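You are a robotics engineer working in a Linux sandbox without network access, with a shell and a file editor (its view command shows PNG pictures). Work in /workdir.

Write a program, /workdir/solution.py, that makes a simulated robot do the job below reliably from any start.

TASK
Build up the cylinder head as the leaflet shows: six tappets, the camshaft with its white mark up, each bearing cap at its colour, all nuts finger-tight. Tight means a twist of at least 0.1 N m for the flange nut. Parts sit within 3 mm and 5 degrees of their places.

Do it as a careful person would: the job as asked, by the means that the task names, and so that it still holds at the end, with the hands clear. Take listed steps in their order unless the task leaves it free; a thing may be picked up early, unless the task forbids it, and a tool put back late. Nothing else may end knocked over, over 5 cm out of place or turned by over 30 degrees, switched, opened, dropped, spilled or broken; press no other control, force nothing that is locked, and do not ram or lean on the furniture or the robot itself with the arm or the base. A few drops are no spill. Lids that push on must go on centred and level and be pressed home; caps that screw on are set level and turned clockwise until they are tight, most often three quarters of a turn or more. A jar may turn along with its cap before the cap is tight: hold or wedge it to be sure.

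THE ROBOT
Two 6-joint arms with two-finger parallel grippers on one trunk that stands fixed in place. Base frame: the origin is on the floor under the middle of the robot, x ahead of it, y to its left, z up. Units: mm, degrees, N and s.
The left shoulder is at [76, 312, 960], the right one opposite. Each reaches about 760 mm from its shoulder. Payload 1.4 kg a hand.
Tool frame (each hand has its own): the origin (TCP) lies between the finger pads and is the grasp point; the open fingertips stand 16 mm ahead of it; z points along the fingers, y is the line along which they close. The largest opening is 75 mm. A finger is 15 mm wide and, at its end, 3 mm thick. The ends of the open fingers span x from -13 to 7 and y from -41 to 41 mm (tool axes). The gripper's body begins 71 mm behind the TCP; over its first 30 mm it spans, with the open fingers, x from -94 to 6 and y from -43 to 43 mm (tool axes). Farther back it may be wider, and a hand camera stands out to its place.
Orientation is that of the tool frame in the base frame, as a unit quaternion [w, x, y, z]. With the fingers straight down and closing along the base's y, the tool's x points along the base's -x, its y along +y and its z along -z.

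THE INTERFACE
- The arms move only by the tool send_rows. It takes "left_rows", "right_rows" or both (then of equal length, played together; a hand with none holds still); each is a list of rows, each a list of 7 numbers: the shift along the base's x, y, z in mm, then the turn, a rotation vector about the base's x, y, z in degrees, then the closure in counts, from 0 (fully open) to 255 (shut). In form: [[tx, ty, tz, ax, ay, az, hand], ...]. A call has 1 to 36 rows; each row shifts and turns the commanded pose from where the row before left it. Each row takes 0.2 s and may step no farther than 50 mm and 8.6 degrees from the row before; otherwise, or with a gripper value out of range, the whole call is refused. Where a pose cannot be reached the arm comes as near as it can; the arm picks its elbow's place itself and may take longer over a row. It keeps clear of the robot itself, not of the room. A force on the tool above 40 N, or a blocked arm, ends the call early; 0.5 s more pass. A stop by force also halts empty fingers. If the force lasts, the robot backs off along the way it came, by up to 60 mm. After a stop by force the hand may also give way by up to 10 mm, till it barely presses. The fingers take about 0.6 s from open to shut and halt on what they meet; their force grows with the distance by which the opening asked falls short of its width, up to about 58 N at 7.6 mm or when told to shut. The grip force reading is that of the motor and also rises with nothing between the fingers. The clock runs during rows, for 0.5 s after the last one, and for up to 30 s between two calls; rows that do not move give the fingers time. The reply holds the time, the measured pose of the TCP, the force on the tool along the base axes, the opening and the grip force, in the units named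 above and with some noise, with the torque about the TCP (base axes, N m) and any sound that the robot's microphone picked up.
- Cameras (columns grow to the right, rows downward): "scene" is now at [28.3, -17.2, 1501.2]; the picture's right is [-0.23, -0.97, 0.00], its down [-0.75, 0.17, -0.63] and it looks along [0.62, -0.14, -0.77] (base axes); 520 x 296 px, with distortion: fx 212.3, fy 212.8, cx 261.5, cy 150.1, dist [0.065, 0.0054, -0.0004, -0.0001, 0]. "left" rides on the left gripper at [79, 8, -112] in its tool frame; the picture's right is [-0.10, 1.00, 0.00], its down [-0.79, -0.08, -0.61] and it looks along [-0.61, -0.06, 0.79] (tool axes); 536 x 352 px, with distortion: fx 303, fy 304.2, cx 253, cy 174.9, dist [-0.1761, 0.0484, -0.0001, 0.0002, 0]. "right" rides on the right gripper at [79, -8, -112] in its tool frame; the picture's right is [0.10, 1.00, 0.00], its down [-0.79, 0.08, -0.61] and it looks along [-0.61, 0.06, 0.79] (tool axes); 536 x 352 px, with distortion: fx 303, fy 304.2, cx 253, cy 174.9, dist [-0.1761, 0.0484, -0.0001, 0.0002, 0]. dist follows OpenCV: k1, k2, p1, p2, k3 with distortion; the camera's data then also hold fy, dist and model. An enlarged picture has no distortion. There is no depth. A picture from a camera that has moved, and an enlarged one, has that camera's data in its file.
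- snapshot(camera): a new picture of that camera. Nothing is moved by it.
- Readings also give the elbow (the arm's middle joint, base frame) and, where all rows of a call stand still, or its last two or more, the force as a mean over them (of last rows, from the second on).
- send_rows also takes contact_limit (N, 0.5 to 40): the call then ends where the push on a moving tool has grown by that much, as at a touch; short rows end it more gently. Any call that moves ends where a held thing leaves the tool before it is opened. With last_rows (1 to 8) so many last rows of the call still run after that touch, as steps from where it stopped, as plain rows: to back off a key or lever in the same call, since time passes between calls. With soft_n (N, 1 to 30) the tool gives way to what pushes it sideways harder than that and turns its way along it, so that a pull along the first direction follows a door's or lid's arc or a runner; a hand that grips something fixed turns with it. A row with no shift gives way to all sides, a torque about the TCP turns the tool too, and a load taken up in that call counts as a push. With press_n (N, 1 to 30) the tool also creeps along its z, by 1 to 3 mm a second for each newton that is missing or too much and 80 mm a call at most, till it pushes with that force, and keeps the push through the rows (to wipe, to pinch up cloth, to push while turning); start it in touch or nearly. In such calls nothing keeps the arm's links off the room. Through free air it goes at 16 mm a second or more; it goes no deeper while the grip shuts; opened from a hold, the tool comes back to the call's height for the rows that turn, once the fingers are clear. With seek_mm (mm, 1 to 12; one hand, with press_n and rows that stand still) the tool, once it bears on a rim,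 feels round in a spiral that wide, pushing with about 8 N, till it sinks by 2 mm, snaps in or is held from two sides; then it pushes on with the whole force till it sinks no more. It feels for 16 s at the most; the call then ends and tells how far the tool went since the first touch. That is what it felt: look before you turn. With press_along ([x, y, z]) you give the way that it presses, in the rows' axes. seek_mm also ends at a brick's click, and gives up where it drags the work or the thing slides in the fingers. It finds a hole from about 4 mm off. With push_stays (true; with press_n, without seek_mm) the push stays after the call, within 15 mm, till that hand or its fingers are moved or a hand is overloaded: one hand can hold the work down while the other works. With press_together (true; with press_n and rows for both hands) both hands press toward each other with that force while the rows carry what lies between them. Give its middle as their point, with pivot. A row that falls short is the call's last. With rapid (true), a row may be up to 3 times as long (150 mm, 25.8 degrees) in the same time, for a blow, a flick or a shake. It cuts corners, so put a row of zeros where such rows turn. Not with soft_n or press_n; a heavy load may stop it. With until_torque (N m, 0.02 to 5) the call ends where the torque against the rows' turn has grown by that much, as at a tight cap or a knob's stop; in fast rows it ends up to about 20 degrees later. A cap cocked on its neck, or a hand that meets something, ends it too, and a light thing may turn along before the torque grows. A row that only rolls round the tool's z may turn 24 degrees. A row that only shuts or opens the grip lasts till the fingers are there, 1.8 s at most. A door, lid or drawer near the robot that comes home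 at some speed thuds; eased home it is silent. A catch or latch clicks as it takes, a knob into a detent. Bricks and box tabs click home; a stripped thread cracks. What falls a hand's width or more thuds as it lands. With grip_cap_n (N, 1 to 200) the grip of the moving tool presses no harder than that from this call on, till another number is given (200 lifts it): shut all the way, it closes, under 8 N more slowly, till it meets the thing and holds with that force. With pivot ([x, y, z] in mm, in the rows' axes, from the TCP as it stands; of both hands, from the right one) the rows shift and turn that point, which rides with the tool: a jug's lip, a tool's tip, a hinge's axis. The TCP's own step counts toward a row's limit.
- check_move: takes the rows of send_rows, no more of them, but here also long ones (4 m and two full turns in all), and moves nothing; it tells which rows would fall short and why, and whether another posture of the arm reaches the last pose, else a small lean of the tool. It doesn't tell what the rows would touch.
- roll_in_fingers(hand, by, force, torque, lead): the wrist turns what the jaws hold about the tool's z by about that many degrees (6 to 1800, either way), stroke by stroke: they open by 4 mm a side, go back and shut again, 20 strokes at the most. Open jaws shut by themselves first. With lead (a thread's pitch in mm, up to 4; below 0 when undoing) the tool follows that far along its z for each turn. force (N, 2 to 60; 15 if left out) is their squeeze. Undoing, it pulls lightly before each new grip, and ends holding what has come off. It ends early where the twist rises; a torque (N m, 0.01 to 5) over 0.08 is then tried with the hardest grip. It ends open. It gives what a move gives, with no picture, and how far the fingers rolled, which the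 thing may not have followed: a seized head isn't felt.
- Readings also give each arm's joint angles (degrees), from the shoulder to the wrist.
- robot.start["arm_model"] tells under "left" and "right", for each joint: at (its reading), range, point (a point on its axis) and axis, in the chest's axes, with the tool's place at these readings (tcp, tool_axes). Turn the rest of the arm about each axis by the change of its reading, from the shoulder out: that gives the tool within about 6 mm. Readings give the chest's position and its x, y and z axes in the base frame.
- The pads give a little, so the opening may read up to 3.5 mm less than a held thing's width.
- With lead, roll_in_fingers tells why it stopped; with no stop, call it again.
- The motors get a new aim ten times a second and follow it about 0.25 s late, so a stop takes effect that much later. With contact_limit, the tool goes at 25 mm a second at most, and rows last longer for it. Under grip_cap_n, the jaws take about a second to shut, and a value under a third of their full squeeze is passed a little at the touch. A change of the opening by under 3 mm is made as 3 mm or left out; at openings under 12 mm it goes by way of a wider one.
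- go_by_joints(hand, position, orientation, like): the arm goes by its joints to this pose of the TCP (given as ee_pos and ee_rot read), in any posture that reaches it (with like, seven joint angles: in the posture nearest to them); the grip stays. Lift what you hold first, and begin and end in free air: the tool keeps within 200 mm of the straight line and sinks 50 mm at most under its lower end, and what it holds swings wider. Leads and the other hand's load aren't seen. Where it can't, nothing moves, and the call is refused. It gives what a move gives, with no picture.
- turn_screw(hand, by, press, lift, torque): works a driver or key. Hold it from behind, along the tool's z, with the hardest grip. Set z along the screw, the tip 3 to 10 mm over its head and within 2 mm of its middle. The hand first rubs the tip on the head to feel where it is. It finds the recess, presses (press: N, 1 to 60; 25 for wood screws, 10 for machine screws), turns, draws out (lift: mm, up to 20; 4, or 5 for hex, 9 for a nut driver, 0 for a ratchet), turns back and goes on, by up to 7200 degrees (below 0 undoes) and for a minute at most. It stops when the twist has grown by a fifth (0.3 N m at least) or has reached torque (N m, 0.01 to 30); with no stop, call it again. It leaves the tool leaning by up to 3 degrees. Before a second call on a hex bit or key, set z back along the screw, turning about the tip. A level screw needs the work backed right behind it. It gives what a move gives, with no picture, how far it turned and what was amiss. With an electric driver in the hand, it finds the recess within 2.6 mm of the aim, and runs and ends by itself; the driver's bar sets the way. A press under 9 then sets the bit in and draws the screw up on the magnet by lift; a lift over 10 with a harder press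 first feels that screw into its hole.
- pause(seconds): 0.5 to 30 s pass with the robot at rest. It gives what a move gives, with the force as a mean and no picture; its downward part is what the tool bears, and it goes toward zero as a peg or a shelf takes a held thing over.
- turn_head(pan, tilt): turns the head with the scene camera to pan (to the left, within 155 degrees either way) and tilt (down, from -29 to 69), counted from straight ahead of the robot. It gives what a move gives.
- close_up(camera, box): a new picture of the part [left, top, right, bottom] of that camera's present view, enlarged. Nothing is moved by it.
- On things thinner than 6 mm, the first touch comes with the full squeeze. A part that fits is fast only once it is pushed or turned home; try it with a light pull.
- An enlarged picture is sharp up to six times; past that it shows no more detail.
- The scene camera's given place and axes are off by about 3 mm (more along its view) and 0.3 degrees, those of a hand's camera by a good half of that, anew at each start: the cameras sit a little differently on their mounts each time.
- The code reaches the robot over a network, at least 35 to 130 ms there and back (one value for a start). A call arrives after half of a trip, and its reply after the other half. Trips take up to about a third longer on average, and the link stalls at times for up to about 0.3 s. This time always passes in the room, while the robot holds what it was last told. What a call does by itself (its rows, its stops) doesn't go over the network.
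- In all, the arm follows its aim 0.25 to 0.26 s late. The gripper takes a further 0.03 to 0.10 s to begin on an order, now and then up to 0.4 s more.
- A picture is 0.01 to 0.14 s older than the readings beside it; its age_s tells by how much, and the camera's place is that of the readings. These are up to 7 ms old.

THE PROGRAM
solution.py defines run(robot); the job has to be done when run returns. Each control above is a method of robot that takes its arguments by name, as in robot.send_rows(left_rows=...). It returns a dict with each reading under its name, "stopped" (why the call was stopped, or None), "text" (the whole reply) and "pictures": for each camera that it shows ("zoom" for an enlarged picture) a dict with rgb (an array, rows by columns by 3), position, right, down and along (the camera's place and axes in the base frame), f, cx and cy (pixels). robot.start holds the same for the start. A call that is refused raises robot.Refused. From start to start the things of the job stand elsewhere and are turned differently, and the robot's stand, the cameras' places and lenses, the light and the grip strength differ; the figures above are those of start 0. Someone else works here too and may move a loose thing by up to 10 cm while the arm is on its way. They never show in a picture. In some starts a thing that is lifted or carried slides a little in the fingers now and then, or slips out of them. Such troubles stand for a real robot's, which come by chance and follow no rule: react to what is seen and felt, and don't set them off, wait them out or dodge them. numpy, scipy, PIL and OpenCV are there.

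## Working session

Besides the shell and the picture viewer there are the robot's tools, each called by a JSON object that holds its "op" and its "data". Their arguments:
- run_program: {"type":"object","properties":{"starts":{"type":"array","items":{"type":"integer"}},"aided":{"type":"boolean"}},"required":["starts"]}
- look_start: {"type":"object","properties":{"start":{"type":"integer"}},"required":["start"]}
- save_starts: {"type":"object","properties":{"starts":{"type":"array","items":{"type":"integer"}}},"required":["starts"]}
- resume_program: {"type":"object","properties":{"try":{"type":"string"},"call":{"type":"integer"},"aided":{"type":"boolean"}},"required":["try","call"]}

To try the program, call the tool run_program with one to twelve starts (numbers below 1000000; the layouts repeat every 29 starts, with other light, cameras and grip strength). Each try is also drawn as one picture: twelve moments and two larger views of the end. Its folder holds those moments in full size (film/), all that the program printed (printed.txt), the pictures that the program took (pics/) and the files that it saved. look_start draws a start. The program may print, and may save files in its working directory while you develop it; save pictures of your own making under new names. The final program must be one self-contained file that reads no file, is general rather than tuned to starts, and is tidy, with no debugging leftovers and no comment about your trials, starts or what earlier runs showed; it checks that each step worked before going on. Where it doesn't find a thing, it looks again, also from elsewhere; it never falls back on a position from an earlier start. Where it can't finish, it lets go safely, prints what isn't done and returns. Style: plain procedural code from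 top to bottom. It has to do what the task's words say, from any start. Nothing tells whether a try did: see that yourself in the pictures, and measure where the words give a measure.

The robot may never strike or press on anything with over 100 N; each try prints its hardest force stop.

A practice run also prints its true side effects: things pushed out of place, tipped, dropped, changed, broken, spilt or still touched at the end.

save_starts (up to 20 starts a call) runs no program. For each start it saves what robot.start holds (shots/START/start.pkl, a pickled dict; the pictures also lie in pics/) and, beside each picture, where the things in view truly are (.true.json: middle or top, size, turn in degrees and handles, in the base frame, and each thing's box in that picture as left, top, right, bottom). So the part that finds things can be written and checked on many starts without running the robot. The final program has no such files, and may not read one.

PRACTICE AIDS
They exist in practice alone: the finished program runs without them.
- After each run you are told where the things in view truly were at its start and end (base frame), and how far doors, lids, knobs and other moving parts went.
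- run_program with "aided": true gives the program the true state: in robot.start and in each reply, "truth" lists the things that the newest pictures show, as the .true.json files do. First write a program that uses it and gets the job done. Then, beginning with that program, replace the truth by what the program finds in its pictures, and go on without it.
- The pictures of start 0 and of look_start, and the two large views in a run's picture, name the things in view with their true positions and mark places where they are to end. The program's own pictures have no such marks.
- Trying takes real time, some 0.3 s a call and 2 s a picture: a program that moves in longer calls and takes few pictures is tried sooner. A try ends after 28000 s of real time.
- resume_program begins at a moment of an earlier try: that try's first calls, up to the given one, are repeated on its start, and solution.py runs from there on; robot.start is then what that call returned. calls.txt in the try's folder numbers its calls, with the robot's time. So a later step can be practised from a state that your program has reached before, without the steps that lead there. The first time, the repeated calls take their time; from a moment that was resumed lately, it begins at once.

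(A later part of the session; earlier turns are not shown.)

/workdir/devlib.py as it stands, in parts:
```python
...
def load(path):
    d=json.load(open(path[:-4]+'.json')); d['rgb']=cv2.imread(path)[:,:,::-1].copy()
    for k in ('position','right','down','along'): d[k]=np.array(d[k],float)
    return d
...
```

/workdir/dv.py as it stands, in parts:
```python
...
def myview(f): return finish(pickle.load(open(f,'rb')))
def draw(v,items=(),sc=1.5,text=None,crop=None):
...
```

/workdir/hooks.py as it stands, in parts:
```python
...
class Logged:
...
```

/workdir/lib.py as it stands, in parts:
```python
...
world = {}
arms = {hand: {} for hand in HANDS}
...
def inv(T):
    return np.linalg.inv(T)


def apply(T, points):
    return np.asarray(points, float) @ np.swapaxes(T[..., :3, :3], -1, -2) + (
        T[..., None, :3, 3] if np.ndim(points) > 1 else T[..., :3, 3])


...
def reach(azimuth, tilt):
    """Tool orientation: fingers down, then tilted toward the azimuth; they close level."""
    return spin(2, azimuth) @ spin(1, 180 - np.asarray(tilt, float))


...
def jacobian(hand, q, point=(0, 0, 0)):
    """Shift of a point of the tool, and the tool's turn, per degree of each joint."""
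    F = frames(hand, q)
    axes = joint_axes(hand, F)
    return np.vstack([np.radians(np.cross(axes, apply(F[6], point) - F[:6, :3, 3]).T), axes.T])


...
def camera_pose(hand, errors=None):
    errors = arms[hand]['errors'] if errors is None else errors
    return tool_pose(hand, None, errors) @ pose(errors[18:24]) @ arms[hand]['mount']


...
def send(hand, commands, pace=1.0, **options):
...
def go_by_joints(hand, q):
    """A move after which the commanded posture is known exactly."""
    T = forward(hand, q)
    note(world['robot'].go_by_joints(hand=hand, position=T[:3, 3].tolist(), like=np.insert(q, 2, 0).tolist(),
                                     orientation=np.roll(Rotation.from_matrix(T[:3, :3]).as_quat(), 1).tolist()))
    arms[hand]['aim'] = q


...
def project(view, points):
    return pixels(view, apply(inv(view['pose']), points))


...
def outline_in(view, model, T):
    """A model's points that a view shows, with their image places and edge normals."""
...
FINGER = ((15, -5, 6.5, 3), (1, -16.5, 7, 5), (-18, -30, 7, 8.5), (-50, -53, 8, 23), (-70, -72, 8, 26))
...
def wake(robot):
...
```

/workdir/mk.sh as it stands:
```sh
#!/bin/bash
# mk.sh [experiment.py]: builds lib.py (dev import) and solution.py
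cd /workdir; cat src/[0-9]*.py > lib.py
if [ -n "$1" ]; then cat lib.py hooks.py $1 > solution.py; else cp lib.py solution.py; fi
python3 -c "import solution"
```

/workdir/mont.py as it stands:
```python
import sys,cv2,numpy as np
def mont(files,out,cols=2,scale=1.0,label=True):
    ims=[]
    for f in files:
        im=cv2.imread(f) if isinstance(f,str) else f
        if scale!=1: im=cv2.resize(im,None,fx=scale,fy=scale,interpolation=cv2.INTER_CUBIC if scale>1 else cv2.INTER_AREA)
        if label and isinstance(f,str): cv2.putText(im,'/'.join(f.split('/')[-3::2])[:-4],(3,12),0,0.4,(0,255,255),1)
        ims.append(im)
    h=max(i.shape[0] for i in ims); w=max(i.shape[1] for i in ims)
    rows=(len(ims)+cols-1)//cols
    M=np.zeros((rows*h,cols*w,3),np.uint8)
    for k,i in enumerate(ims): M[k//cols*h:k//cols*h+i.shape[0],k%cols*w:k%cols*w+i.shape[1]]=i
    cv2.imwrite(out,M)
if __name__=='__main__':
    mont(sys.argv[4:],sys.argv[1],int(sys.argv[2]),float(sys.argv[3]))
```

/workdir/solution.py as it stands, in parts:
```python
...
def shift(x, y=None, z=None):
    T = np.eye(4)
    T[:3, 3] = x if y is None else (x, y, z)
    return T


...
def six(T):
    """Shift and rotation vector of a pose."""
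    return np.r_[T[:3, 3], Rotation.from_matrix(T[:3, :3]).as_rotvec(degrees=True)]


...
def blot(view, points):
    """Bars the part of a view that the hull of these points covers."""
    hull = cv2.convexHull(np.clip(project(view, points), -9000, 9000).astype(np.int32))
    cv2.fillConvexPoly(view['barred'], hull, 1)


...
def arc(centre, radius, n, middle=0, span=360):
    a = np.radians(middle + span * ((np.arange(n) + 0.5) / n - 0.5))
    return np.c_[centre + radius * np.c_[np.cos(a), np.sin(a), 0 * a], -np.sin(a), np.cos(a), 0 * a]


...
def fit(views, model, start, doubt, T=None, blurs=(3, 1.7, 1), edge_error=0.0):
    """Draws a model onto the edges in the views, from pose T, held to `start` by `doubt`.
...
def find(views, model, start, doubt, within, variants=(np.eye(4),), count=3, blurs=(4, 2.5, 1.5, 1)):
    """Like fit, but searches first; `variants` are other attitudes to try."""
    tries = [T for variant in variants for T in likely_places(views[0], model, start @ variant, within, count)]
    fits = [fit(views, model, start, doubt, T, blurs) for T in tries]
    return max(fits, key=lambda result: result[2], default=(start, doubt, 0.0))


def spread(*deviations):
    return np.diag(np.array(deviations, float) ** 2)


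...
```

```bash
cd /workdir && cat > tmp/a.py <<'E'
from dv import *
D=pickle.load(open('runs/012_start2/id.pkl','rb')); h='left'
q0=D[0]['aim']; a0=arms[h]; a0.update(errors=D[0]['errors'],mount=D[0]['mount'],load=0); world['base']=D[0]['base']
v0=myview('runs/012_start2/my/%04d.pkl'%D[0]['n'])
def pts():
    return outline_in(v0,head_model,np.eye(4))[0]
P=pts(); uv0=project(v0,P)
g=lambda v:(cv2.cvtColor(v['rgb'],cv2.COLOR_RGB2GRAY)**.5*255).astype('u1')
ok=(uv0>25).all(1)&(uv0<(510,327)).all(1)
m=np.zeros(g(v0).shape,'u1')
for u in uv0[ok]: cv2.circle(m,tuple(u.astype(int)),4,1,-1)
m[cv2.dilate(v0['barred'],np.ones((41,41)))>0]=0
c=cv2.goodFeaturesToTrack(g(v0),80,.02,6,mask=m)[:,0]
near=np.linalg.norm(c[:,None]-uv0[None],axis=2).argmin(1); z=apply(inv(v0['pose']),P[near])[:,2]
X=apply(v0['pose'],np.c_[(c-v0['centre'])/v0['f']*z[:,None],z]); print(len(c),q0)
def cam(q): a0['q']=q; return camera_pose(h)
last=None
for d in D:
    J=jacobian(h,d['q']); tau=J.T@np.r_[d['f'][:3]/1000*180/np.pi,d['f'][3:]]
    if d['tag'][0]=='j':
        j=int(d['tag'][1]); s=''
        if d['n']:
            v=myview('runs/012_start2/my/%04d.pkl'%d['n']); guess=project(dict(v,pose=cam(d['q'])),X).astype('f4')
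            c1,st,er=cv2.calcOpticalFlowPyrLK(g(v0),g(v),c.astype('f4'),guess.copy(),winSize=(17,17),maxLevel=1,flags=cv2.OPTFLOW_USE_INITIAL_FLOW)
            A=np.stack([(project(dict(v,pose=cam(d['q']+.01*np.eye(6)[k])),X)-guess).ravel()/.01 for k in range(6)],1); b=(c1-guess).ravel(); w=np.ones(len(b))
            for _ in range(5):
                x=np.linalg.solve(A.T*w@A+np.eye(6)*2,A.T@(w*b)); w=1/(1+((b-A@x)/.25)**2)
            s=f'vis-read {x} res {np.median(abs(b-A@x)):.2f}'
        if j!=last: print('--- J',j+1); last=j
        print('%5.2f q %5.2f tau %5.2f'%(d['aim'][j]-q0[j],d['q'][j]-q0[j],tau[j]),s)
    else: print(d['tag'],d['t'],d['aim']-d['q'],tau)
E
N=150 ./py tmp/a.py
```

```text
24 [ 26.98  41.8   68.63  58.43  79.2  -33.9 ]
zero 13.4 [-0.23  0.02  0.05 -0.15  0.39  0.01] [ 0.14 -0.07  0.07  0.1  -0.04  0.01]
--- J 1
 0.12 q  0.23 tau  0.23 
 0.23 q  0.28 tau  0.10 vis-read [-0.01  0.09 -0.06 -0.04 -0.01 -0.06] res 0.25
 0.35 q  0.28 tau  0.03 
 0.45 q  0.31 tau -0.09 vis-read [-0.04  0.14 -0.1  -0.03 -0.04 -0.06] res 0.20
 0.56 q  0.33 tau  0.02 
 0.70 q  0.44 tau -0.34 vis-read [-0.12  0.16 -0.09 -0.05 -0.06 -0.08] res 0.29
 0.35 q  0.29 tau -0.07 
 0.00 q  0.09 tau  0.47 vis-read [ 0.2   0.13 -0.13 -0.04 -0.   -0.02] res 0.19
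-0.18 q  0.06 tau  0.35 
-0.35 q  0.03 tau  0.75 vis-read [ 0.24  0.1  -0.13 -0.    0.03  0.06] res 0.22
-0.45 q  0.02 tau  0.91 
-0.56 q -0.02 tau  0.53 
-0.70 q -0.07 tau  0.60 vis-read [ 0.24  0.11 -0.16  0.03 -0.02  0.04] res 0.16
-0.35 q -0.05 tau  0.53 vis-read [ 0.23  0.13 -0.14  0.02 -0.01 -0.05] res 0.19
 0.00 q  0.17 tau -0.17 vis-read [-0.02  0.09 -0.11 -0.   -0.04 -0.03] res 0.11
 0.18 q  0.17 tau -0.15 
 0.35 q  0.26 tau -0.20 
 0.45 q  0.28 tau -0.11 vis-read [-0.09  0.15 -0.16  0.04 -0.02 -0.02] res 0.15
 0.00 q  0.01 tau  0.28 vis-read [ 0.16  0.1  -0.13  0.04  0.01  0.01] res 0.19
--- J 2
 0.36 q -0.03 tau -0.10 
 0.73 q -0.01 tau -0.50 vis-read [ 0.15  0.07 -0.14  0.05  0.   -0.05] res 0.18
 1.10 q  0.03 tau  0.04 
 1.43 q  0.05 tau -0.53 vis-read [ 0.07  0.07 -0.17  0.06 -0.04 -0.01] res 0.21
 1.76 q  0.63 tau  0.29 
 2.20 q  1.20 tau  0.98 vis-read [ 0.09  0.06 -0.11  0.05  0.01  0.  ] res 0.76
 1.10 q  1.17 tau  0.44 
 0.00 q  1.13 tau  0.62 vis-read [ 0.01  0.    0.06  0.03  0.   -0.08] res 0.58
-0.55 q  1.10 tau  0.32 
-1.10 q  1.06 tau  0.84 vis-read [ 0.    0.1   0.02 -0.01  0.04 -0.04] res 0.60
-1.43 q  0.51 tau -0.00 
-1.76 q  0.48 tau  0.66 
-2.20 q -0.06 tau  0.87 vis-read [ 0.13  0.2  -0.04 -0.03  0.   -0.07] res 0.31
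-1.10 q -0.05 tau -0.65 vis-read [-0.01  0.2  -0.13  0.01 -0.09 -0.04] res 0.23
 0.00 q  0.02 tau  0.06 vis-read [ 0.06  0.11 -0.07 -0.02 -0.07 -0.05] res 0.35
 0.55 q  0.04 tau -0.19 
 1.10 q  0.09 tau  0.10 
 1.43 q  0.11 tau -0.68 vis-read [ 0.07  0.12 -0.13 -0.06 -0.06 -0.11] res 0.49
 0.00 q  0.03 tau  0.07 vis-read [ 0.1   0.02 -0.06  0.07  0.04  0.07] res 0.10
--- J 3
 0.30 q  0.09 tau -0.84 
 0.59 q  0.08 tau -0.41 vis-read [ 0.07  0.07 -0.12  0.07 -0.04 -0.08] res 0.19
 0.90 q  0.48 tau -0.37 
 1.17 q  0.75 tau -0.58 vis-read [ 0.09  0.08 -0.14  0.07 -0.1  -0.06] res 0.43
 1.44 q  0.91 tau -1.10 
 1.80 q  0.95 tau -0.86 vis-read [ 0.12  0.05 -0.02  0.03  0.02 -0.07] res 0.75
 0.90 q  0.89 tau -0.11 
 0.00 q  0.66 tau  1.37 vis-read [ 0.16  0.1  -0.14  0.06  0.02 -0.07] res 0.47
-0.45 q  0.09 tau  1.22 
-0.90 q -0.40 tau  0.33 vis-read [ 0.06  0.15 -0.04 -0.08 -0.08 -0.08] res 0.32
-1.17 q -0.40 tau  1.73 
-1.44 q -0.41 tau  1.74 
-1.80 q -0.64 tau  1.90 vis-read [ 0.16  0.09 -0.01  0.01 -0.03  0.05] res 0.21
-0.90 q -0.63 tau  0.35 vis-read [ 0.08  0.14 -0.02 -0.08 -0.11 -0.04] res 0.32
 0.00 q -0.29 tau -1.26 vis-read [ 0.08  0.12 -0.07  0.01 -0.05 -0.05] res 0.12
 0.45 q -0.30 tau -0.72 
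 0.90 q  0.80 tau  0.35 
 1.17 q  0.88 tau -0.72 vis-read [-0.01  0.06 -0.05  0.03 -0.03 -0.18] res 0.65
 0.00 q  0.82 tau  0.99 vis-read [ 0.05  0.01  0.02  0.03  0.01 -0.05] res 0.77
--- J 4
 0.26 q  0.08 tau  0.18 
 0.53 q  0.26 tau  0.58 vis-read [ 0.04  0.06 -0.14  0.08  0.02 -0.03] res 0.37
 0.80 q  0.25 tau -0.21 
 1.04 q  1.05 tau  0.87 vis-read [-0.   -0.    0.02  0.09 -0.03 -0.07] res 0.81
 1.28 q  1.06 tau -0.50 
 1.60 q  1.67 tau  0.80 vis-read [ 0.07  0.13 -0.1   0.01 -0.05 -0.06] res 0.75
 0.80 q  1.68 tau  0.33 
 0.00 q  0.91 tau  0.62 vis-read [-0.01  0.06  0.09 -0.01 -0.15 -0.13] res 0.88
-0.40 q  0.77 tau  1.01 
-0.80 q -0.04 tau  0.58 vis-read [ 0.08  0.13 -0.17  0.06 -0.05 -0.01] res 0.27
-1.04 q -0.04 tau  0.94 
-1.28 q -0.06 tau  0.87 
-1.60 q -0.07 tau  0.71 vis-read [ 0.1   0.12 -0.1   0.02 -0.06 -0.  ] res 0.36
-0.80 q -0.01 tau  0.99 vis-read [-0.    0.12 -0.11  0.03 -0.05 -0.11] res 0.44
 0.00 q -0.02 tau -0.09 vis-read [ 0.12  0.18 -0.16 -0.    0.03 -0.12] res 0.31
 0.40 q  0.43 tau  0.36 
 0.80 q  0.44 tau -0.60 
 1.04 q  0.50 tau  0.02 vis-read [ 0.07  0.14 -0.16 -0.04 -0.04 -0.02] res 0.35
 0.00 q  0.51 tau  0.03 vis-read [ 0.06  0.12 -0.18  0.07 -0.07 -0.06] res 0.26
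--- J 5
 0.26 q -0.30 tau -0.08 
 0.53 q  0.01 tau  0.02 vis-read [ 0.09  0.15 -0.17  0.03 -0.03 -0.1 ] res 0.23
 0.80 q  0.00 tau -0.16 
 1.04 q  0.11 tau -0.14 vis-read [ 0.09  0.15 -0.19  0.07 -0.1  -0.  ] res 0.20
 1.28 q  0.13 tau -0.04 
 1.60 q  0.30 tau -0.08 vis-read [ 0.04  0.16 -0.15 -0.   -0.21 -0.16] res 0.33
 0.80 q  0.12 tau  0.02 
 0.00 q -0.00 tau  0.06 vis-read [ 0.03  0.13 -0.18  0.09  0.04 -0.06] res 0.21
-0.40 q  0.01 tau  0.06 
-0.80 q -0.10 tau  0.06 vis-read [ 0.05  0.14 -0.14  0.04  0.13 -0.11] res 0.37
-1.04 q -0.09 tau -0.03 
-1.28 q -0.61 tau -0.01 
-1.60 q -0.62 tau  0.06 vis-read [ 0.03  0.07 -0.12  0.08  0.08 -0.16] res 0.19
-0.80 q -0.63 tau  0.02 vis-read [ 0.14  0.09 -0.11  0.01  0.09 -0.07] res 0.23
 0.00 q -0.50 tau -0.21 vis-read [ 0.11  0.05 -0.08  0.1  -0.05  0.  ] res 0.14
 0.40 q -0.21 tau -0.02 
 0.80 q -0.02 tau -0.02 
 1.04 q -0.00 tau -0.16 vis-read [ 0.17  0.13 -0.15  0.02 -0.11 -0.05] res 0.30
 0.00 q -0.10 tau -0.10 vis-read [ 0.07  0.15 -0.16  0.01 -0.03 -0.06] res 0.30
--- J 6
 0.23 q -0.01 tau -0.01 
 0.46 q  0.09 tau  0.00 vis-read [ 0.07  0.13 -0.14  0.   -0.01 -0.09] res 0.24
 0.70 q  0.10 tau -0.00 
 0.91 q  0.60 tau -0.00 vis-read [ 0.06  0.08 -0.07  0.03 -0.   -0.18] res 0.28
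 1.12 q  0.60 tau -0.04 
 1.40 q  0.99 tau  0.03 vis-read [ 0.09  0.06 -0.02 -0.02 -0.01 -0.2 ] res 0.46
 0.70 q  0.98 tau  0.10 
 0.00 q  0.38 tau  0.03 vis-read [ 0.08  0.09 -0.07 -0.01  0.01 -0.02] res 0.24
-0.35 q  0.38 tau  0.01 
-0.70 q -0.01 tau -0.01 vis-read [ 0.06  0.13 -0.13  0.04  0.01  0.06] res 0.15
-0.91 q -0.10 tau -0.04 
-1.12 q -0.50 tau -0.03 
-1.40 q -0.60 tau -0.03 vis-read [ 0.11  0.11 -0.1   0.09 -0.01  0.05] res 0.27
-0.70 q -0.60 tau  0.03 vis-read [ 0.11  0.13 -0.1   0.02  0.03  0.03] res 0.20
 0.00 q -0.52 tau -0.06 vis-read [ 0.13  0.18 -0.12 -0.01  0.05 -0.08] res 0.37
 0.35 q -0.08 tau -0.08 
 0.70 q  0.39 tau -0.06 
 0.91 q  0.40 tau -0.06 vis-read [ 0.11  0.14 -0.07 -0.08 -0.04 -0.19] res 0.43
 0.00 q  0.30 tau  0.01 vis-read [ 0.14  0.08 -0.11  0.06  0.02 -0.02] res 0.17
creep 176.0 [-0.52 -1.39 -1.57 -1.47 -0.4  -0.59] [ 0.32  1.02  0.55 -0.05 -0.04  0.03]
creep 177.1 [-0.51 -1.35 -1.58 -1.4  -0.29 -0.61] [ 0.56  0.71  0.44  0.04 -0.12  0.04]
creep 178.2 [-0.5  -1.31 -1.59 -1.37 -0.22 -0.61] [ 0.22  0.94  0.45 -0.09 -0.02  0.05]
creep 179.7 [-0.5  -1.34 -1.5  -1.36 -0.19 -0.61] [ 0.63  1.12  0.52 -0.11 -0.2   0.05]
creep 183.3 [-0.47 -1.3  -1.46 -1.35 -0.01 -0.59] [ 0.57  0.83  0.01 -0.52 -0.13 -0.04]
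creep 193.9 [-0.43 -1.17 -1.36 -1.27  0.19 -0.6 ] [ 0.47  0.5   0.08 -0.22 -0.09  0.  ]
creep 214.4 [-0.42 -0.93 -1.29 -1.26  0.29 -0.58] [ 0.25  0.48  0.22 -0.1  -0.02  0.  ]
degauss 221.0 [-0.08  0.12 -0.78 -0.09  0.1  -0.19] [ 0.11  0.4   0.31  0.08  0.   -0.01]
degauss 227.5 [-0.01 -0.06  0.01 -0.7   0.1   0.11] [-0.25 -0.72 -0.95 -0.55  0.07 -0.07]
```

```bash
cd /workdir
cat > exp_e.py <<'E'
def run(robot):
    wake(Logged(robot)); h = 'left'; r = world['robot']; arm = arms[h]; data = []
    q0 = np.array([27, 38, 68.6, 58.4, 79.2, -33.9]); go_by_joints(h, q0)
    unit = np.array([.45, 1.3, 1.0, 1.0, .8, .7]); rng = np.random.default_rng(0)
    def do(tag, j, a, cs):
        q = arm['q']; send(h, [(c, 75) for c in cs]); data.append(dict(tag=tag, j=j, a=a, before=q, aim=arm['aim'], q=arm['q'], f=np.r_[arm['force'], r.last['left_torque']]))
    for j in range(6):
        e = np.eye(6)[j]
        for a in (1.2, 1.6, 2, 2.5, 3):
            for s in (1, 1, 1, -1, -1, -1):
                c = arm['aim'] * (1 - e) + arm['q'] * e
                do('pulse', j, a * s, [c + e * a * s * unit[j], c, c])
        for k in range(16):
            s = 1 if k < 8 else -1; c = arm['aim'] * (1 - e) + (q0 + (k % 8) * .2) * e
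            do('ramp', j, s, [c - e * s * 3.5 * unit[j]] * 2 + [c - e * s * unit[j] * 1.75, c, c, c])
        send(h, [(q0, 75)] * 2)
    pickle.dump(data, open('id.pkl', 'wb'))
E
./mk.sh exp_e.py
```

```text
(no output)
```

{"op": "run_program", "data": {"starts": [2]}}

```text
start 2: the program ran to its end; ended at 391 s after 283 calls; force stops 0; side effects: none; picture: runs/013_start2/film.png
truly, at the start (base frame, mm): bucket tappet middle [380.0, 216.0, 752.0], turned -10.0 degrees; bucket tappet middle [391.0, 313.0, 752.0], turned -40.0 degrees; bucket tappet middle [323.0, 373.0, 752.0], turned 35.0 degrees; bucket tappet middle [429.0, 257.0, 752.0], turned -99.0 degrees; bucket tappet middle [588.0, 260.0, 752.0], turned 17.0 degrees; bucket tappet middle [505.0, 313.0, 752.0], turned 106.0 degrees; camshaft middle [266.0, -230.0, 775.0], turned -97.0 degrees; red-marked bearing cap middle [459.0, -261.0, 749.0], turned -144.0 degrees; yellow-marked bearing cap middle [611.0, -363.0, 749.0], turned 130.0 degrees; blue-marked bearing cap middle [535.0, -219.0, 749.0], turned 164.0 degrees; flange nut middle [278.0, 191.0, 745.0], turned -119.0 degrees; flange nut middle [270.0, 261.0, 745.0], turned -46.0 degrees; flange nut middle [250.0, 357.0, 745.0], turned 82.0 degrees; flange nut middle [237.0, 129.0, 745.0], turned -69.0 degrees; flange nut middle [328.0, 210.0, 745.0], turned 6.0 degrees; flange nut middle [302.0, 312.0, 745.0], turned -121.0 degrees
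truly, at the end (base frame, mm): bucket tappet middle [380.0, 216.0, 752.0], turned -10.0 degrees; bucket tappet middle [391.0, 313.0, 752.0], turned -40.0 degrees; bucket tappet middle [323.0, 373.0, 752.0], turned 35.0 degrees; bucket tappet middle [429.0, 257.0, 752.0], turned -99.0 degrees; bucket tappet middle [588.0, 260.0, 752.0], turned 17.0 degrees; bucket tappet middle [505.0, 313.0, 752.0], turned 106.0 degrees; camshaft middle [266.0, -230.0, 775.0], turned -97.0 degrees; red-marked bearing cap middle [459.0, -261.0, 749.0], turned -144.0 degrees; yellow-marked bearing cap middle [611.0, -363.0, 749.0], turned 130.0 degrees; blue-marked bearing cap middle [535.0, -219.0, 749.0], turned 164.0 degrees; flange nut middle [278.0, 191.0, 745.0], turned -119.0 degrees; flange nut middle [270.0, 261.0, 745.0], turned -46.0 degrees; flange nut middle [250.0, 357.0, 745.0], turned 82.0 degrees; flange nut middle [237.0, 129.0, 745.0], turned -69.0 degrees; flange nut middle [328.0, 210.0, 745.0], turned 6.0 degrees; flange nut middle [302.0, 312.0, 745.0], turned -121.0 degrees
```

```bash
cd /workdir && cat > tmp/a.py <<'E'
from dv import *
D=pickle.load(open('runs/013_start2/id.pkl','rb'))
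for j in range(6):
    print('J',j+1)
    for a in (1.2,1.6,2,2.5,3): print(' pulse',a,np.array([d['q'][j]-d['before'][j] for d in D if d['tag']=='pulse' and d['j']==j and abs(d['a'])==a]), 'others',np.round(np.max([np.abs(d['q']-d['before'])*(np.arange(6)!=j) for d in D if d['tag']=='pulse' and d['j']==j and abs(d['a'])==a],0),2))
    print(' ramp lead',np.array([d['aim'][j]-d['q'][j] for d in D if d['tag']=='ramp' and d['j']==j]))
E
./py tmp/a.py
```

```text
J 1
 pulse 1.2 [-0.05  0.    0.04 -0.   -0.02 -0.01] others [0.   0.03 0.77 0.7  0.6  3.33]
 pulse 1.6 [ 0.01  0.09  0.04 -0.06 -0.09 -0.08] others [0.   0.04 0.03 0.45 0.03 0.02]
 pulse 2 [-0.07  0.02  0.05  0.11  0.03 -0.02] others [0.   0.02 0.01 0.01 0.01 0.01]
 pulse 2.5 [ 0.2   0.21  0.29  0.07 -0.16 -0.14] others [0.   0.03 0.02 0.02 0.02 0.02]
 pulse 3 [ 0.22  0.2   0.3  -0.3  -0.09  0.01] others [0.   0.03 0.02 0.02 0.01 0.02]
 ramp lead [ 0.27  0.3   0.31  0.27  0.29  0.25  0.18  0.   -0.47 -0.61 -0.42 -0.4  -0.25 -0.29 -0.39 -0.29]
J 2
 pulse 1.2 [ 0.01 -0.01  0.   -0.01 -0.03  0.02] others [0.05 0.   0.02 0.08 0.02 0.01]
 pulse 1.6 [ 0.02 -0.01  0.01 -0.01 -0.    0.  ] others [0.07 0.   0.03 0.06 0.02 0.01]
 pulse 2 [ 0.06  0.21  0.16 -0.65 -0.47 -0.21] others [0.14 0.   0.66 0.31 0.02 0.1 ]
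 pulse 2.5 [ 0.13  0.09  0.3  -0.77 -0.5   0.01] others [0.16 0.   1.1  0.49 0.03 0.1 ]
 pulse 3 [ 1.52  1.09  1.14 -0.87 -0.74 -1.47] others [0.12 0.   0.62 0.11 0.02 0.08]
 ramp lead [ 1.46  1.29  1.61  1.08  0.72  1.49  1.53  1.64 -1.29 -1.32 -1.64 -1.78 -1.7  -1.78 -2.01 -1.62]
J 3
 pulse 1.2 [ 0.17  0.59  0.1   0.02 -0.    0.01] others [0.12 0.05 0.   0.04 0.02 0.1 ]
 pulse 1.6 [ 0.79  0.52  0.07 -0.1  -0.2  -0.29] others [0.11 0.2  0.   0.08 0.09 0.1 ]
 pulse 2 [ 0.51  0.49  0.7  -0.01  0.1   0.13] others [0.15 0.05 0.   0.12 0.1  0.1 ]
 pulse 2.5 [ 1.06  0.91  1.54 -0.27  0.09 -0.01] others [0.2  0.05 0.   0.18 0.03 0.08]
 pulse 3 [ 1.98  0.58  0.81  0.91  0.49 -0.6 ] others [0.15 0.14 0.   0.6  0.1  0.12]
 ramp lead [ 0.72  0.9  -0.18 -0.28  0.18  0.67 -0.29 -0.2  -1.57 -1.09 -0.2  -0.15 -0.77 -0.2  -0.68 -0.5 ]
J 4
 pulse 1.2 [ 0.    0.09  0.18 -0.27 -0.45 -0.6 ] others [0.02 0.02 0.2  0.   0.03 0.02]
 pulse 1.6 [ 0.14  0.17  0.12 -0.22 -0.2  -0.31] others [0.1  0.04 0.09 0.   0.02 0.03]
 pulse 2 [ 0.41  0.51  0.42 -0.46 -0.26 -0.47] others [0.1  0.03 0.08 0.   0.03 0.02]
 pulse 2.5 [ 0.74  0.63  0.92  0.05  0.12 -0.61] others [0.1  0.06 0.45 0.   0.03 0.02]
 pulse 3 [ 1.11  0.78  0.58 -0.59 -0.58 -0.78] others [0.2  0.05 0.06 0.   0.03 0.02]
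 ramp lead [ 0.59  0.99  0.53  0.99  0.87  0.41  0.82  1.17 -0.32 -0.86 -0.37 -0.39 -0.7  -1.02 -0.6  -0.67]
J 5
 pulse 1.2 [ 0.08 -0.01 -0.01 -0.08 -0.02  0.01] others [0.07 0.04 0.09 0.34 0.   0.01]
 pulse 1.6 [ 0.1   0.   -0.01  0.    0.    0.  ] others [0.12 0.02 0.01 0.01 0.   0.02]
 pulse 2 [ 0.29  0.21  0.2  -0.23 -0.1  -0.18] others [0.03 0.02 0.03 0.04 0.   0.01]
 pulse 2.5 [ 0.61  0.29  0.32 -0.41 -0.22 -0.29] others [0.17 0.03 0.05 0.09 0.   0.01]
 pulse 3 [ 0.61  0.67  0.62 -0.61 -0.41 -0.47] others [0.17 0.02 0.02 0.03 0.   0.08]
 ramp lead [ 0.61  0.5   0.5   0.51  0.49  0.6   0.6   0.62 -0.5  -0.81 -0.63 -0.72 -0.73 -0.93 -0.91 -0.9 ]
J 6
 pulse 1.2 [ 0.1   0.12  0.09 -0.01  0.02 -0.01] others [0.06 0.02 0.04 0.15 0.27 0.  ]
 pulse 1.6 [ 0.11  0.17  0.22 -0.01 -0.   -0.19] others [0.06 0.03 0.05 0.06 0.02 0.  ]
 pulse 2 [ 0.28  0.4   0.32 -0.22 -0.19 -0.11] others [0.04 0.01 0.01 0.01 0.09 0.  ]
 pulse 2.5 [ 0.32  0.4   0.38 -0.38 -0.22 -0.37] others [0.03 0.02 0.06 0.02 0.02 0.  ]
 pulse 3 [ 0.7   0.59  0.52 -0.21 -0.4  -0.41] others [0.08 0.03 0.03 0.17 0.02 0.  ]
 ramp lead [ 0.4   0.39  0.41  0.28  0.31  0.28  0.3   0.4  -0.49 -0.8  -0.6  -0.71 -0.4  -0.79 -0.58 -0.7 ]
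```

```bash
cd /workdir
for d in runs/005_start*; do echo $d $(stat -c %y $d/solution.py | cut -c12-19) $(stat -c %y $d/film.png | cut -c12-19) $(ls -lt --time-style=full-iso $d/pics | sed -n '2p;$p' | awk '{print substr($7,1,8)}'); done
cat > tmp/a.py <<'E'
from dv import *
hull = np.vstack([arc((0, 0, z), 14, 12)[:, :3] for z in (0, 24)])
ims=[]
for n,y,p in ((59,100,(3.3,101,1)),(75,100,(2.8,101,1)),(91,100,(5,100,1)),(123,20,(3.5,21,1)),(133,20,(3.4,22,1)),(149,20,(1.8,22.5,1))):
    v=myview(f'runs/011_start2/my/{n:04d}.pkl'); b=v['barred'].copy()
    P,c,s=find([v],tappet_model,shift(p),spread(3,3,3,.5,.5,.1),4)
    blot(v,apply(P,hull)); H,c,s2=fit([v],head_model,np.eye(4),spread(1,1,1,.05,.05,.05),blurs=(8,5,3,1.7,1)); im=draw(v,[(head_model,H)],1.0); v['barred']=b
    print(n,six(inv(H)@P),round(s,2),six(H),round(s2,2),(inv(v['tool'])@P)[:3,3]); ims.append(draw(v,[(tappet_model,P),(head_model,H)],1.4,n))
mont(ims[::2]+ims[3:4],'tmp/a.png',2)
E
./py tmp/a.py
```

```text
runs/005_start0 09:13:52 00:00:00 00:00:00 00:00:00
runs/005_start1 09:14:02 00:00:00 00:00:00 00:00:00
runs/005_start10 09:13:52 00:00:00 00:00:00 00:00:00
runs/005_start11 09:13:52 00:00:00 00:00:00 00:00:00
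runs/005_start2 09:14:03 00:00:00 00:00:00 00:00:00
runs/005_start3 09:14:02 00:00:00 00:00:00 00:00:00
runs/005_start4 09:14:03 00:00:00 00:00:00 00:00:00
runs/005_start5 09:13:40 00:00:00 00:00:00 00:00:00
runs/005_start6 09:13:52 00:00:00 00:00:00 00:00:00
runs/005_start7 09:13:40 00:00:00 00:00:00 00:00:00
runs/005_start8 09:13:40 00:00:00 00:00:00 00:00:00
runs/005_start9 09:13:39 00:00:00 00:00:00 00:00:00
59 [  3.72 101.03  -0.53   0.31  -0.25  -0.  ] 0.49 [-0.53  0.27  0.38  0.   -0.    0.  ] 0.49 [ 5.72 -0.03 25.23]
75 [  3.04 100.83   2.7   -0.44   0.18  -0.01] 0.56 [-0.37  0.49 -0.5   0.    0.01  0.01] 0.48 [ 5.82 -0.   25.15]
91 [ 4.97 99.61  2.04 -0.96 -1.01 -0.  ] 0.47 [ 0.17  1.11 -0.22  0.    0.01  0.  ] 0.51 [ 5.94  0.07 25.21]
123 [ 3.61 21.45  0.88 -0.07  0.52 -0.01] 0.5 [-0.2  -0.27 -0.58  0.01  0.    0.01] 0.58 [ 8.79  0.   26.26]
133 [ 3.5  21.81  0.59 -0.06  0.49 -0.01] 0.48 [-0.18  0.48 -0.49  0.01 -0.01  0.01] 0.46 [ 8.79 -0.04 26.27]
149 [ 1.49 22.5   1.3  -0.31  0.36 -0.01] 0.31 [ 0.36  0.45 -0.93  0.01 -0.01  0.01] 0.47 [ 8.83  0.21 26.15]
```

View /workdir/tmp/a.png

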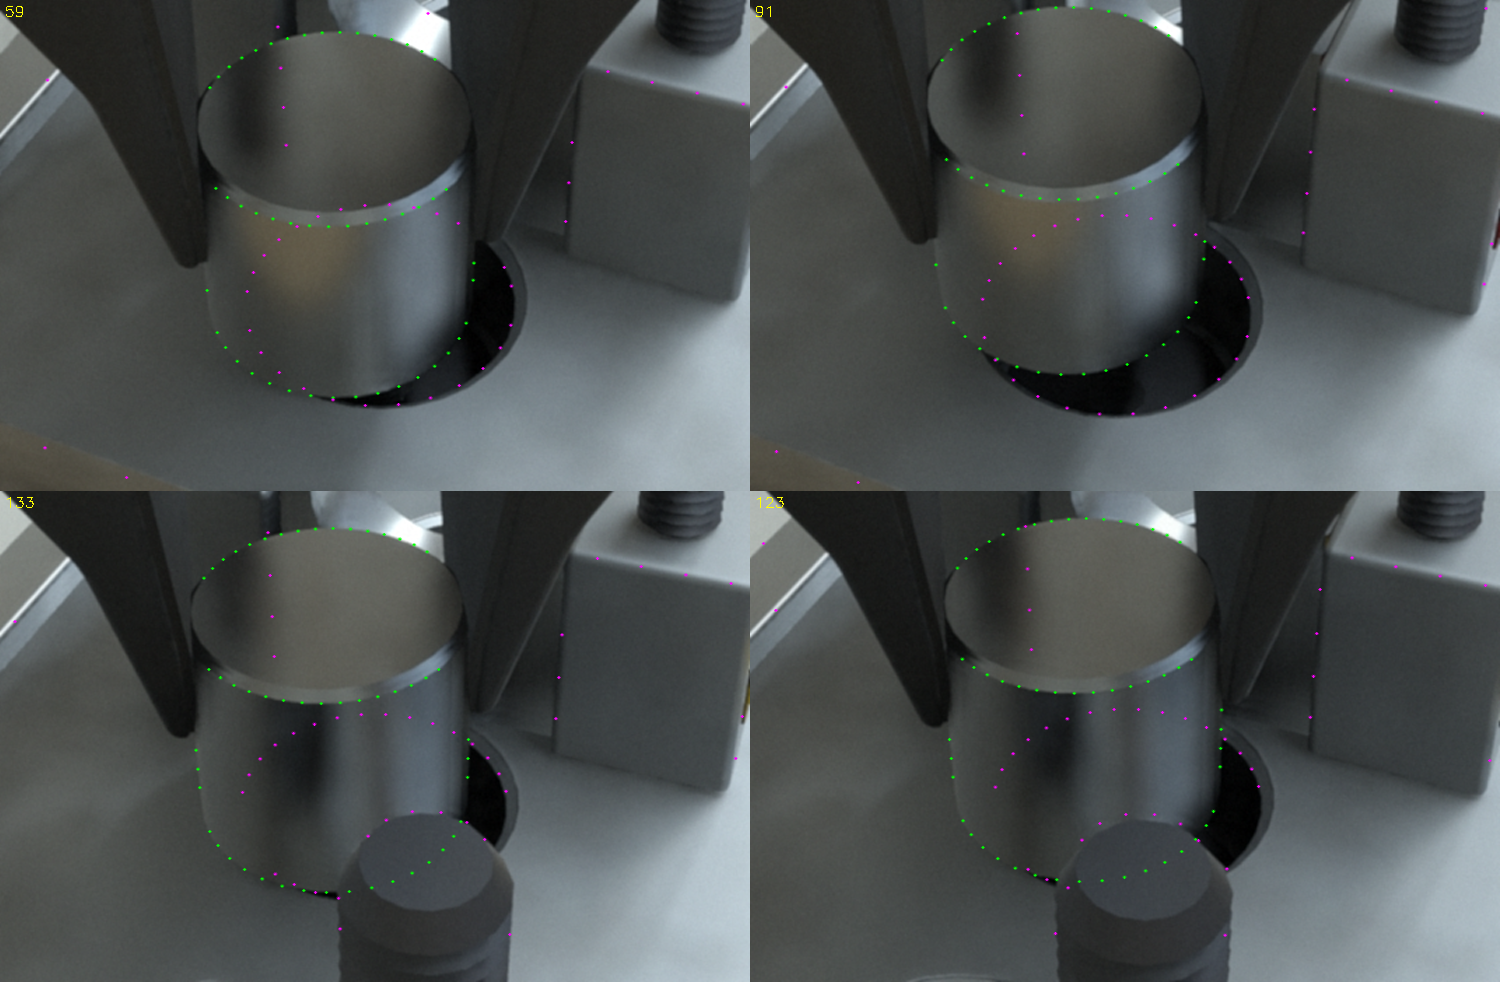

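```bash
cd /workdir
cat > tmp/a.py <<'E'
from dv import *
import time
def block(a,b,spacing):
    axes=[np.linspace(min(p,q),max(p,q),int(abs(p-q)/spacing)+2) for p,q in zip(a,b)]
    g=np.stack(np.meshgrid(*axes,indexing='ij'),-1); m=np.ones(g.shape[:3],bool); m[1:-1,1:-1,1:-1]=False; return g[m]
def finger_points(gap):
    z=np.r_[np.arange(15,-40,-3.),np.arange(-40,-71,-6.)]; back,front,thick=[np.interp(-z,[-s[0] for s in FINGER],[s[k] for s in FINGER]) for k in (1,2,3)]
    return np.vstack([np.c_[back+u*(front-back),s*(gap/2+w*thick),z] for u in np.linspace(0,1,11) for w in (0,1) for s in (-1,1)])
H=np.full((500,500),-88.,'f4')
def box(x0,y0,x1,y1,z): s=H[int(round(x0))+250:int(round(x1))+251,int(round(y0))+250:int(round(y1))+251]; s[:]=np.maximum(s,z)
box(-54,-128,54,128,1); box(45,-128,54,128,4.5); box(-54,-128,-45,128,4.5)
X,Y=np.mgrid[-250:250,-250:250]
for y in (0,):
    for x in range(-15,16): box(x,y-6,x,y+6,26-np.sqrt(max(0,121-x*x)))
    for s in (-1,1): box(min(15*s,33*s),y-9,max(15*s,33*s),y+9,26); H[np.hypot(X-24*s,Y-y)<=3.9]=57
M=(0,1,2,3,4,5,6,8)
HH=np.stack([cv2.dilate(H,cv2.getStructuringElement(cv2.MORPH_ELLIPSE,(2*m+1,2*m+1)))+m for m in M],-1)
for low,d in ((14,5),(17,5)):
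  print('lowest',low,'depth',d,'  az (bearing lies toward az -90):',*['%4d'%a for a in range(-90,91,15)])
  for t in range(-25,56,10):
    row=[]
    for az in range(-90,91,15):
        T=shift(0,20,low-d+5.5*(np.cos(np.radians(t))+abs(np.sin(np.radians(t)))))@reach(az,t)@shift(-1,0,-9.5)
        p=apply(T,finger_points(28)); i=np.round(p[:,:2]).astype(int)+250
        ok=(p[:,2:]>HH[i[:,0],i[:,1]]).all(0).sum(); row.append('   .' if ok==0 else '%4d'%M[ok-1])
    print('%52d'%t,*row)
E
./py tmp/a.py
```

```text
lowest 14 depth 5   az (bearing lies toward az -90):  -90  -75  -60  -45  -30  -15    0   15   30   45   60   75   90
                                                 -25    .    .    .    .    .    .    .    .    .    .    .    .    3
                                                 -15    .    .    .    .    .    .    .    .    .    .    .    .    3
                                                  -5    .    .    .    .    .    .    .    .    .    .    .    0    4
                                                   5    .    .    .    .    .    .    .    .    .    .    .    .    3
                                                  15    .    .    .    .    .    .    .    .    .    .    .    .    1
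                                                  25    .    .    .    .    .    .    .    .    .    .    .    .    .
                                                  35    1    .    .    .    .    .    .    .    .    .    .    .    .
                                                  45    2    .    .    .    .    .    .    .    .    .    .    .    .
                                                  55    2    .    .    .    .    .    .    .    .    .    .    .    .
lowest 17 depth 5   az (bearing lies toward az -90):  -90  -75  -60  -45  -30  -15    0   15   30   45   60   75   90
                                                 -25    .    .    .    .    .    .    .    .    .    .    .    .    3
                                                 -15    .    .    .    .    .    .    .    .    .    .    .    .    3
                                                  -5    .    .    .    .    .    .    .    .    .    .    .    0    4
                                                   5    .    .    .    .    .    .    .    .    .    .    .    .    3
                                                  15    .    .    .    .    .    .    .    .    .    .    .    .    1
                                                  25    0    .    .    .    .    .    .    .    .    .    .    .    .
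                                                  35    1    .    .    .    .    .    .    .    .    .    .    .    .
                                                  45    2    .    .    .    .    .    .    .    .    .    .    .    .
                                                  55    2    .    .    .    .    .    .    .    .    .    .    .    .
```

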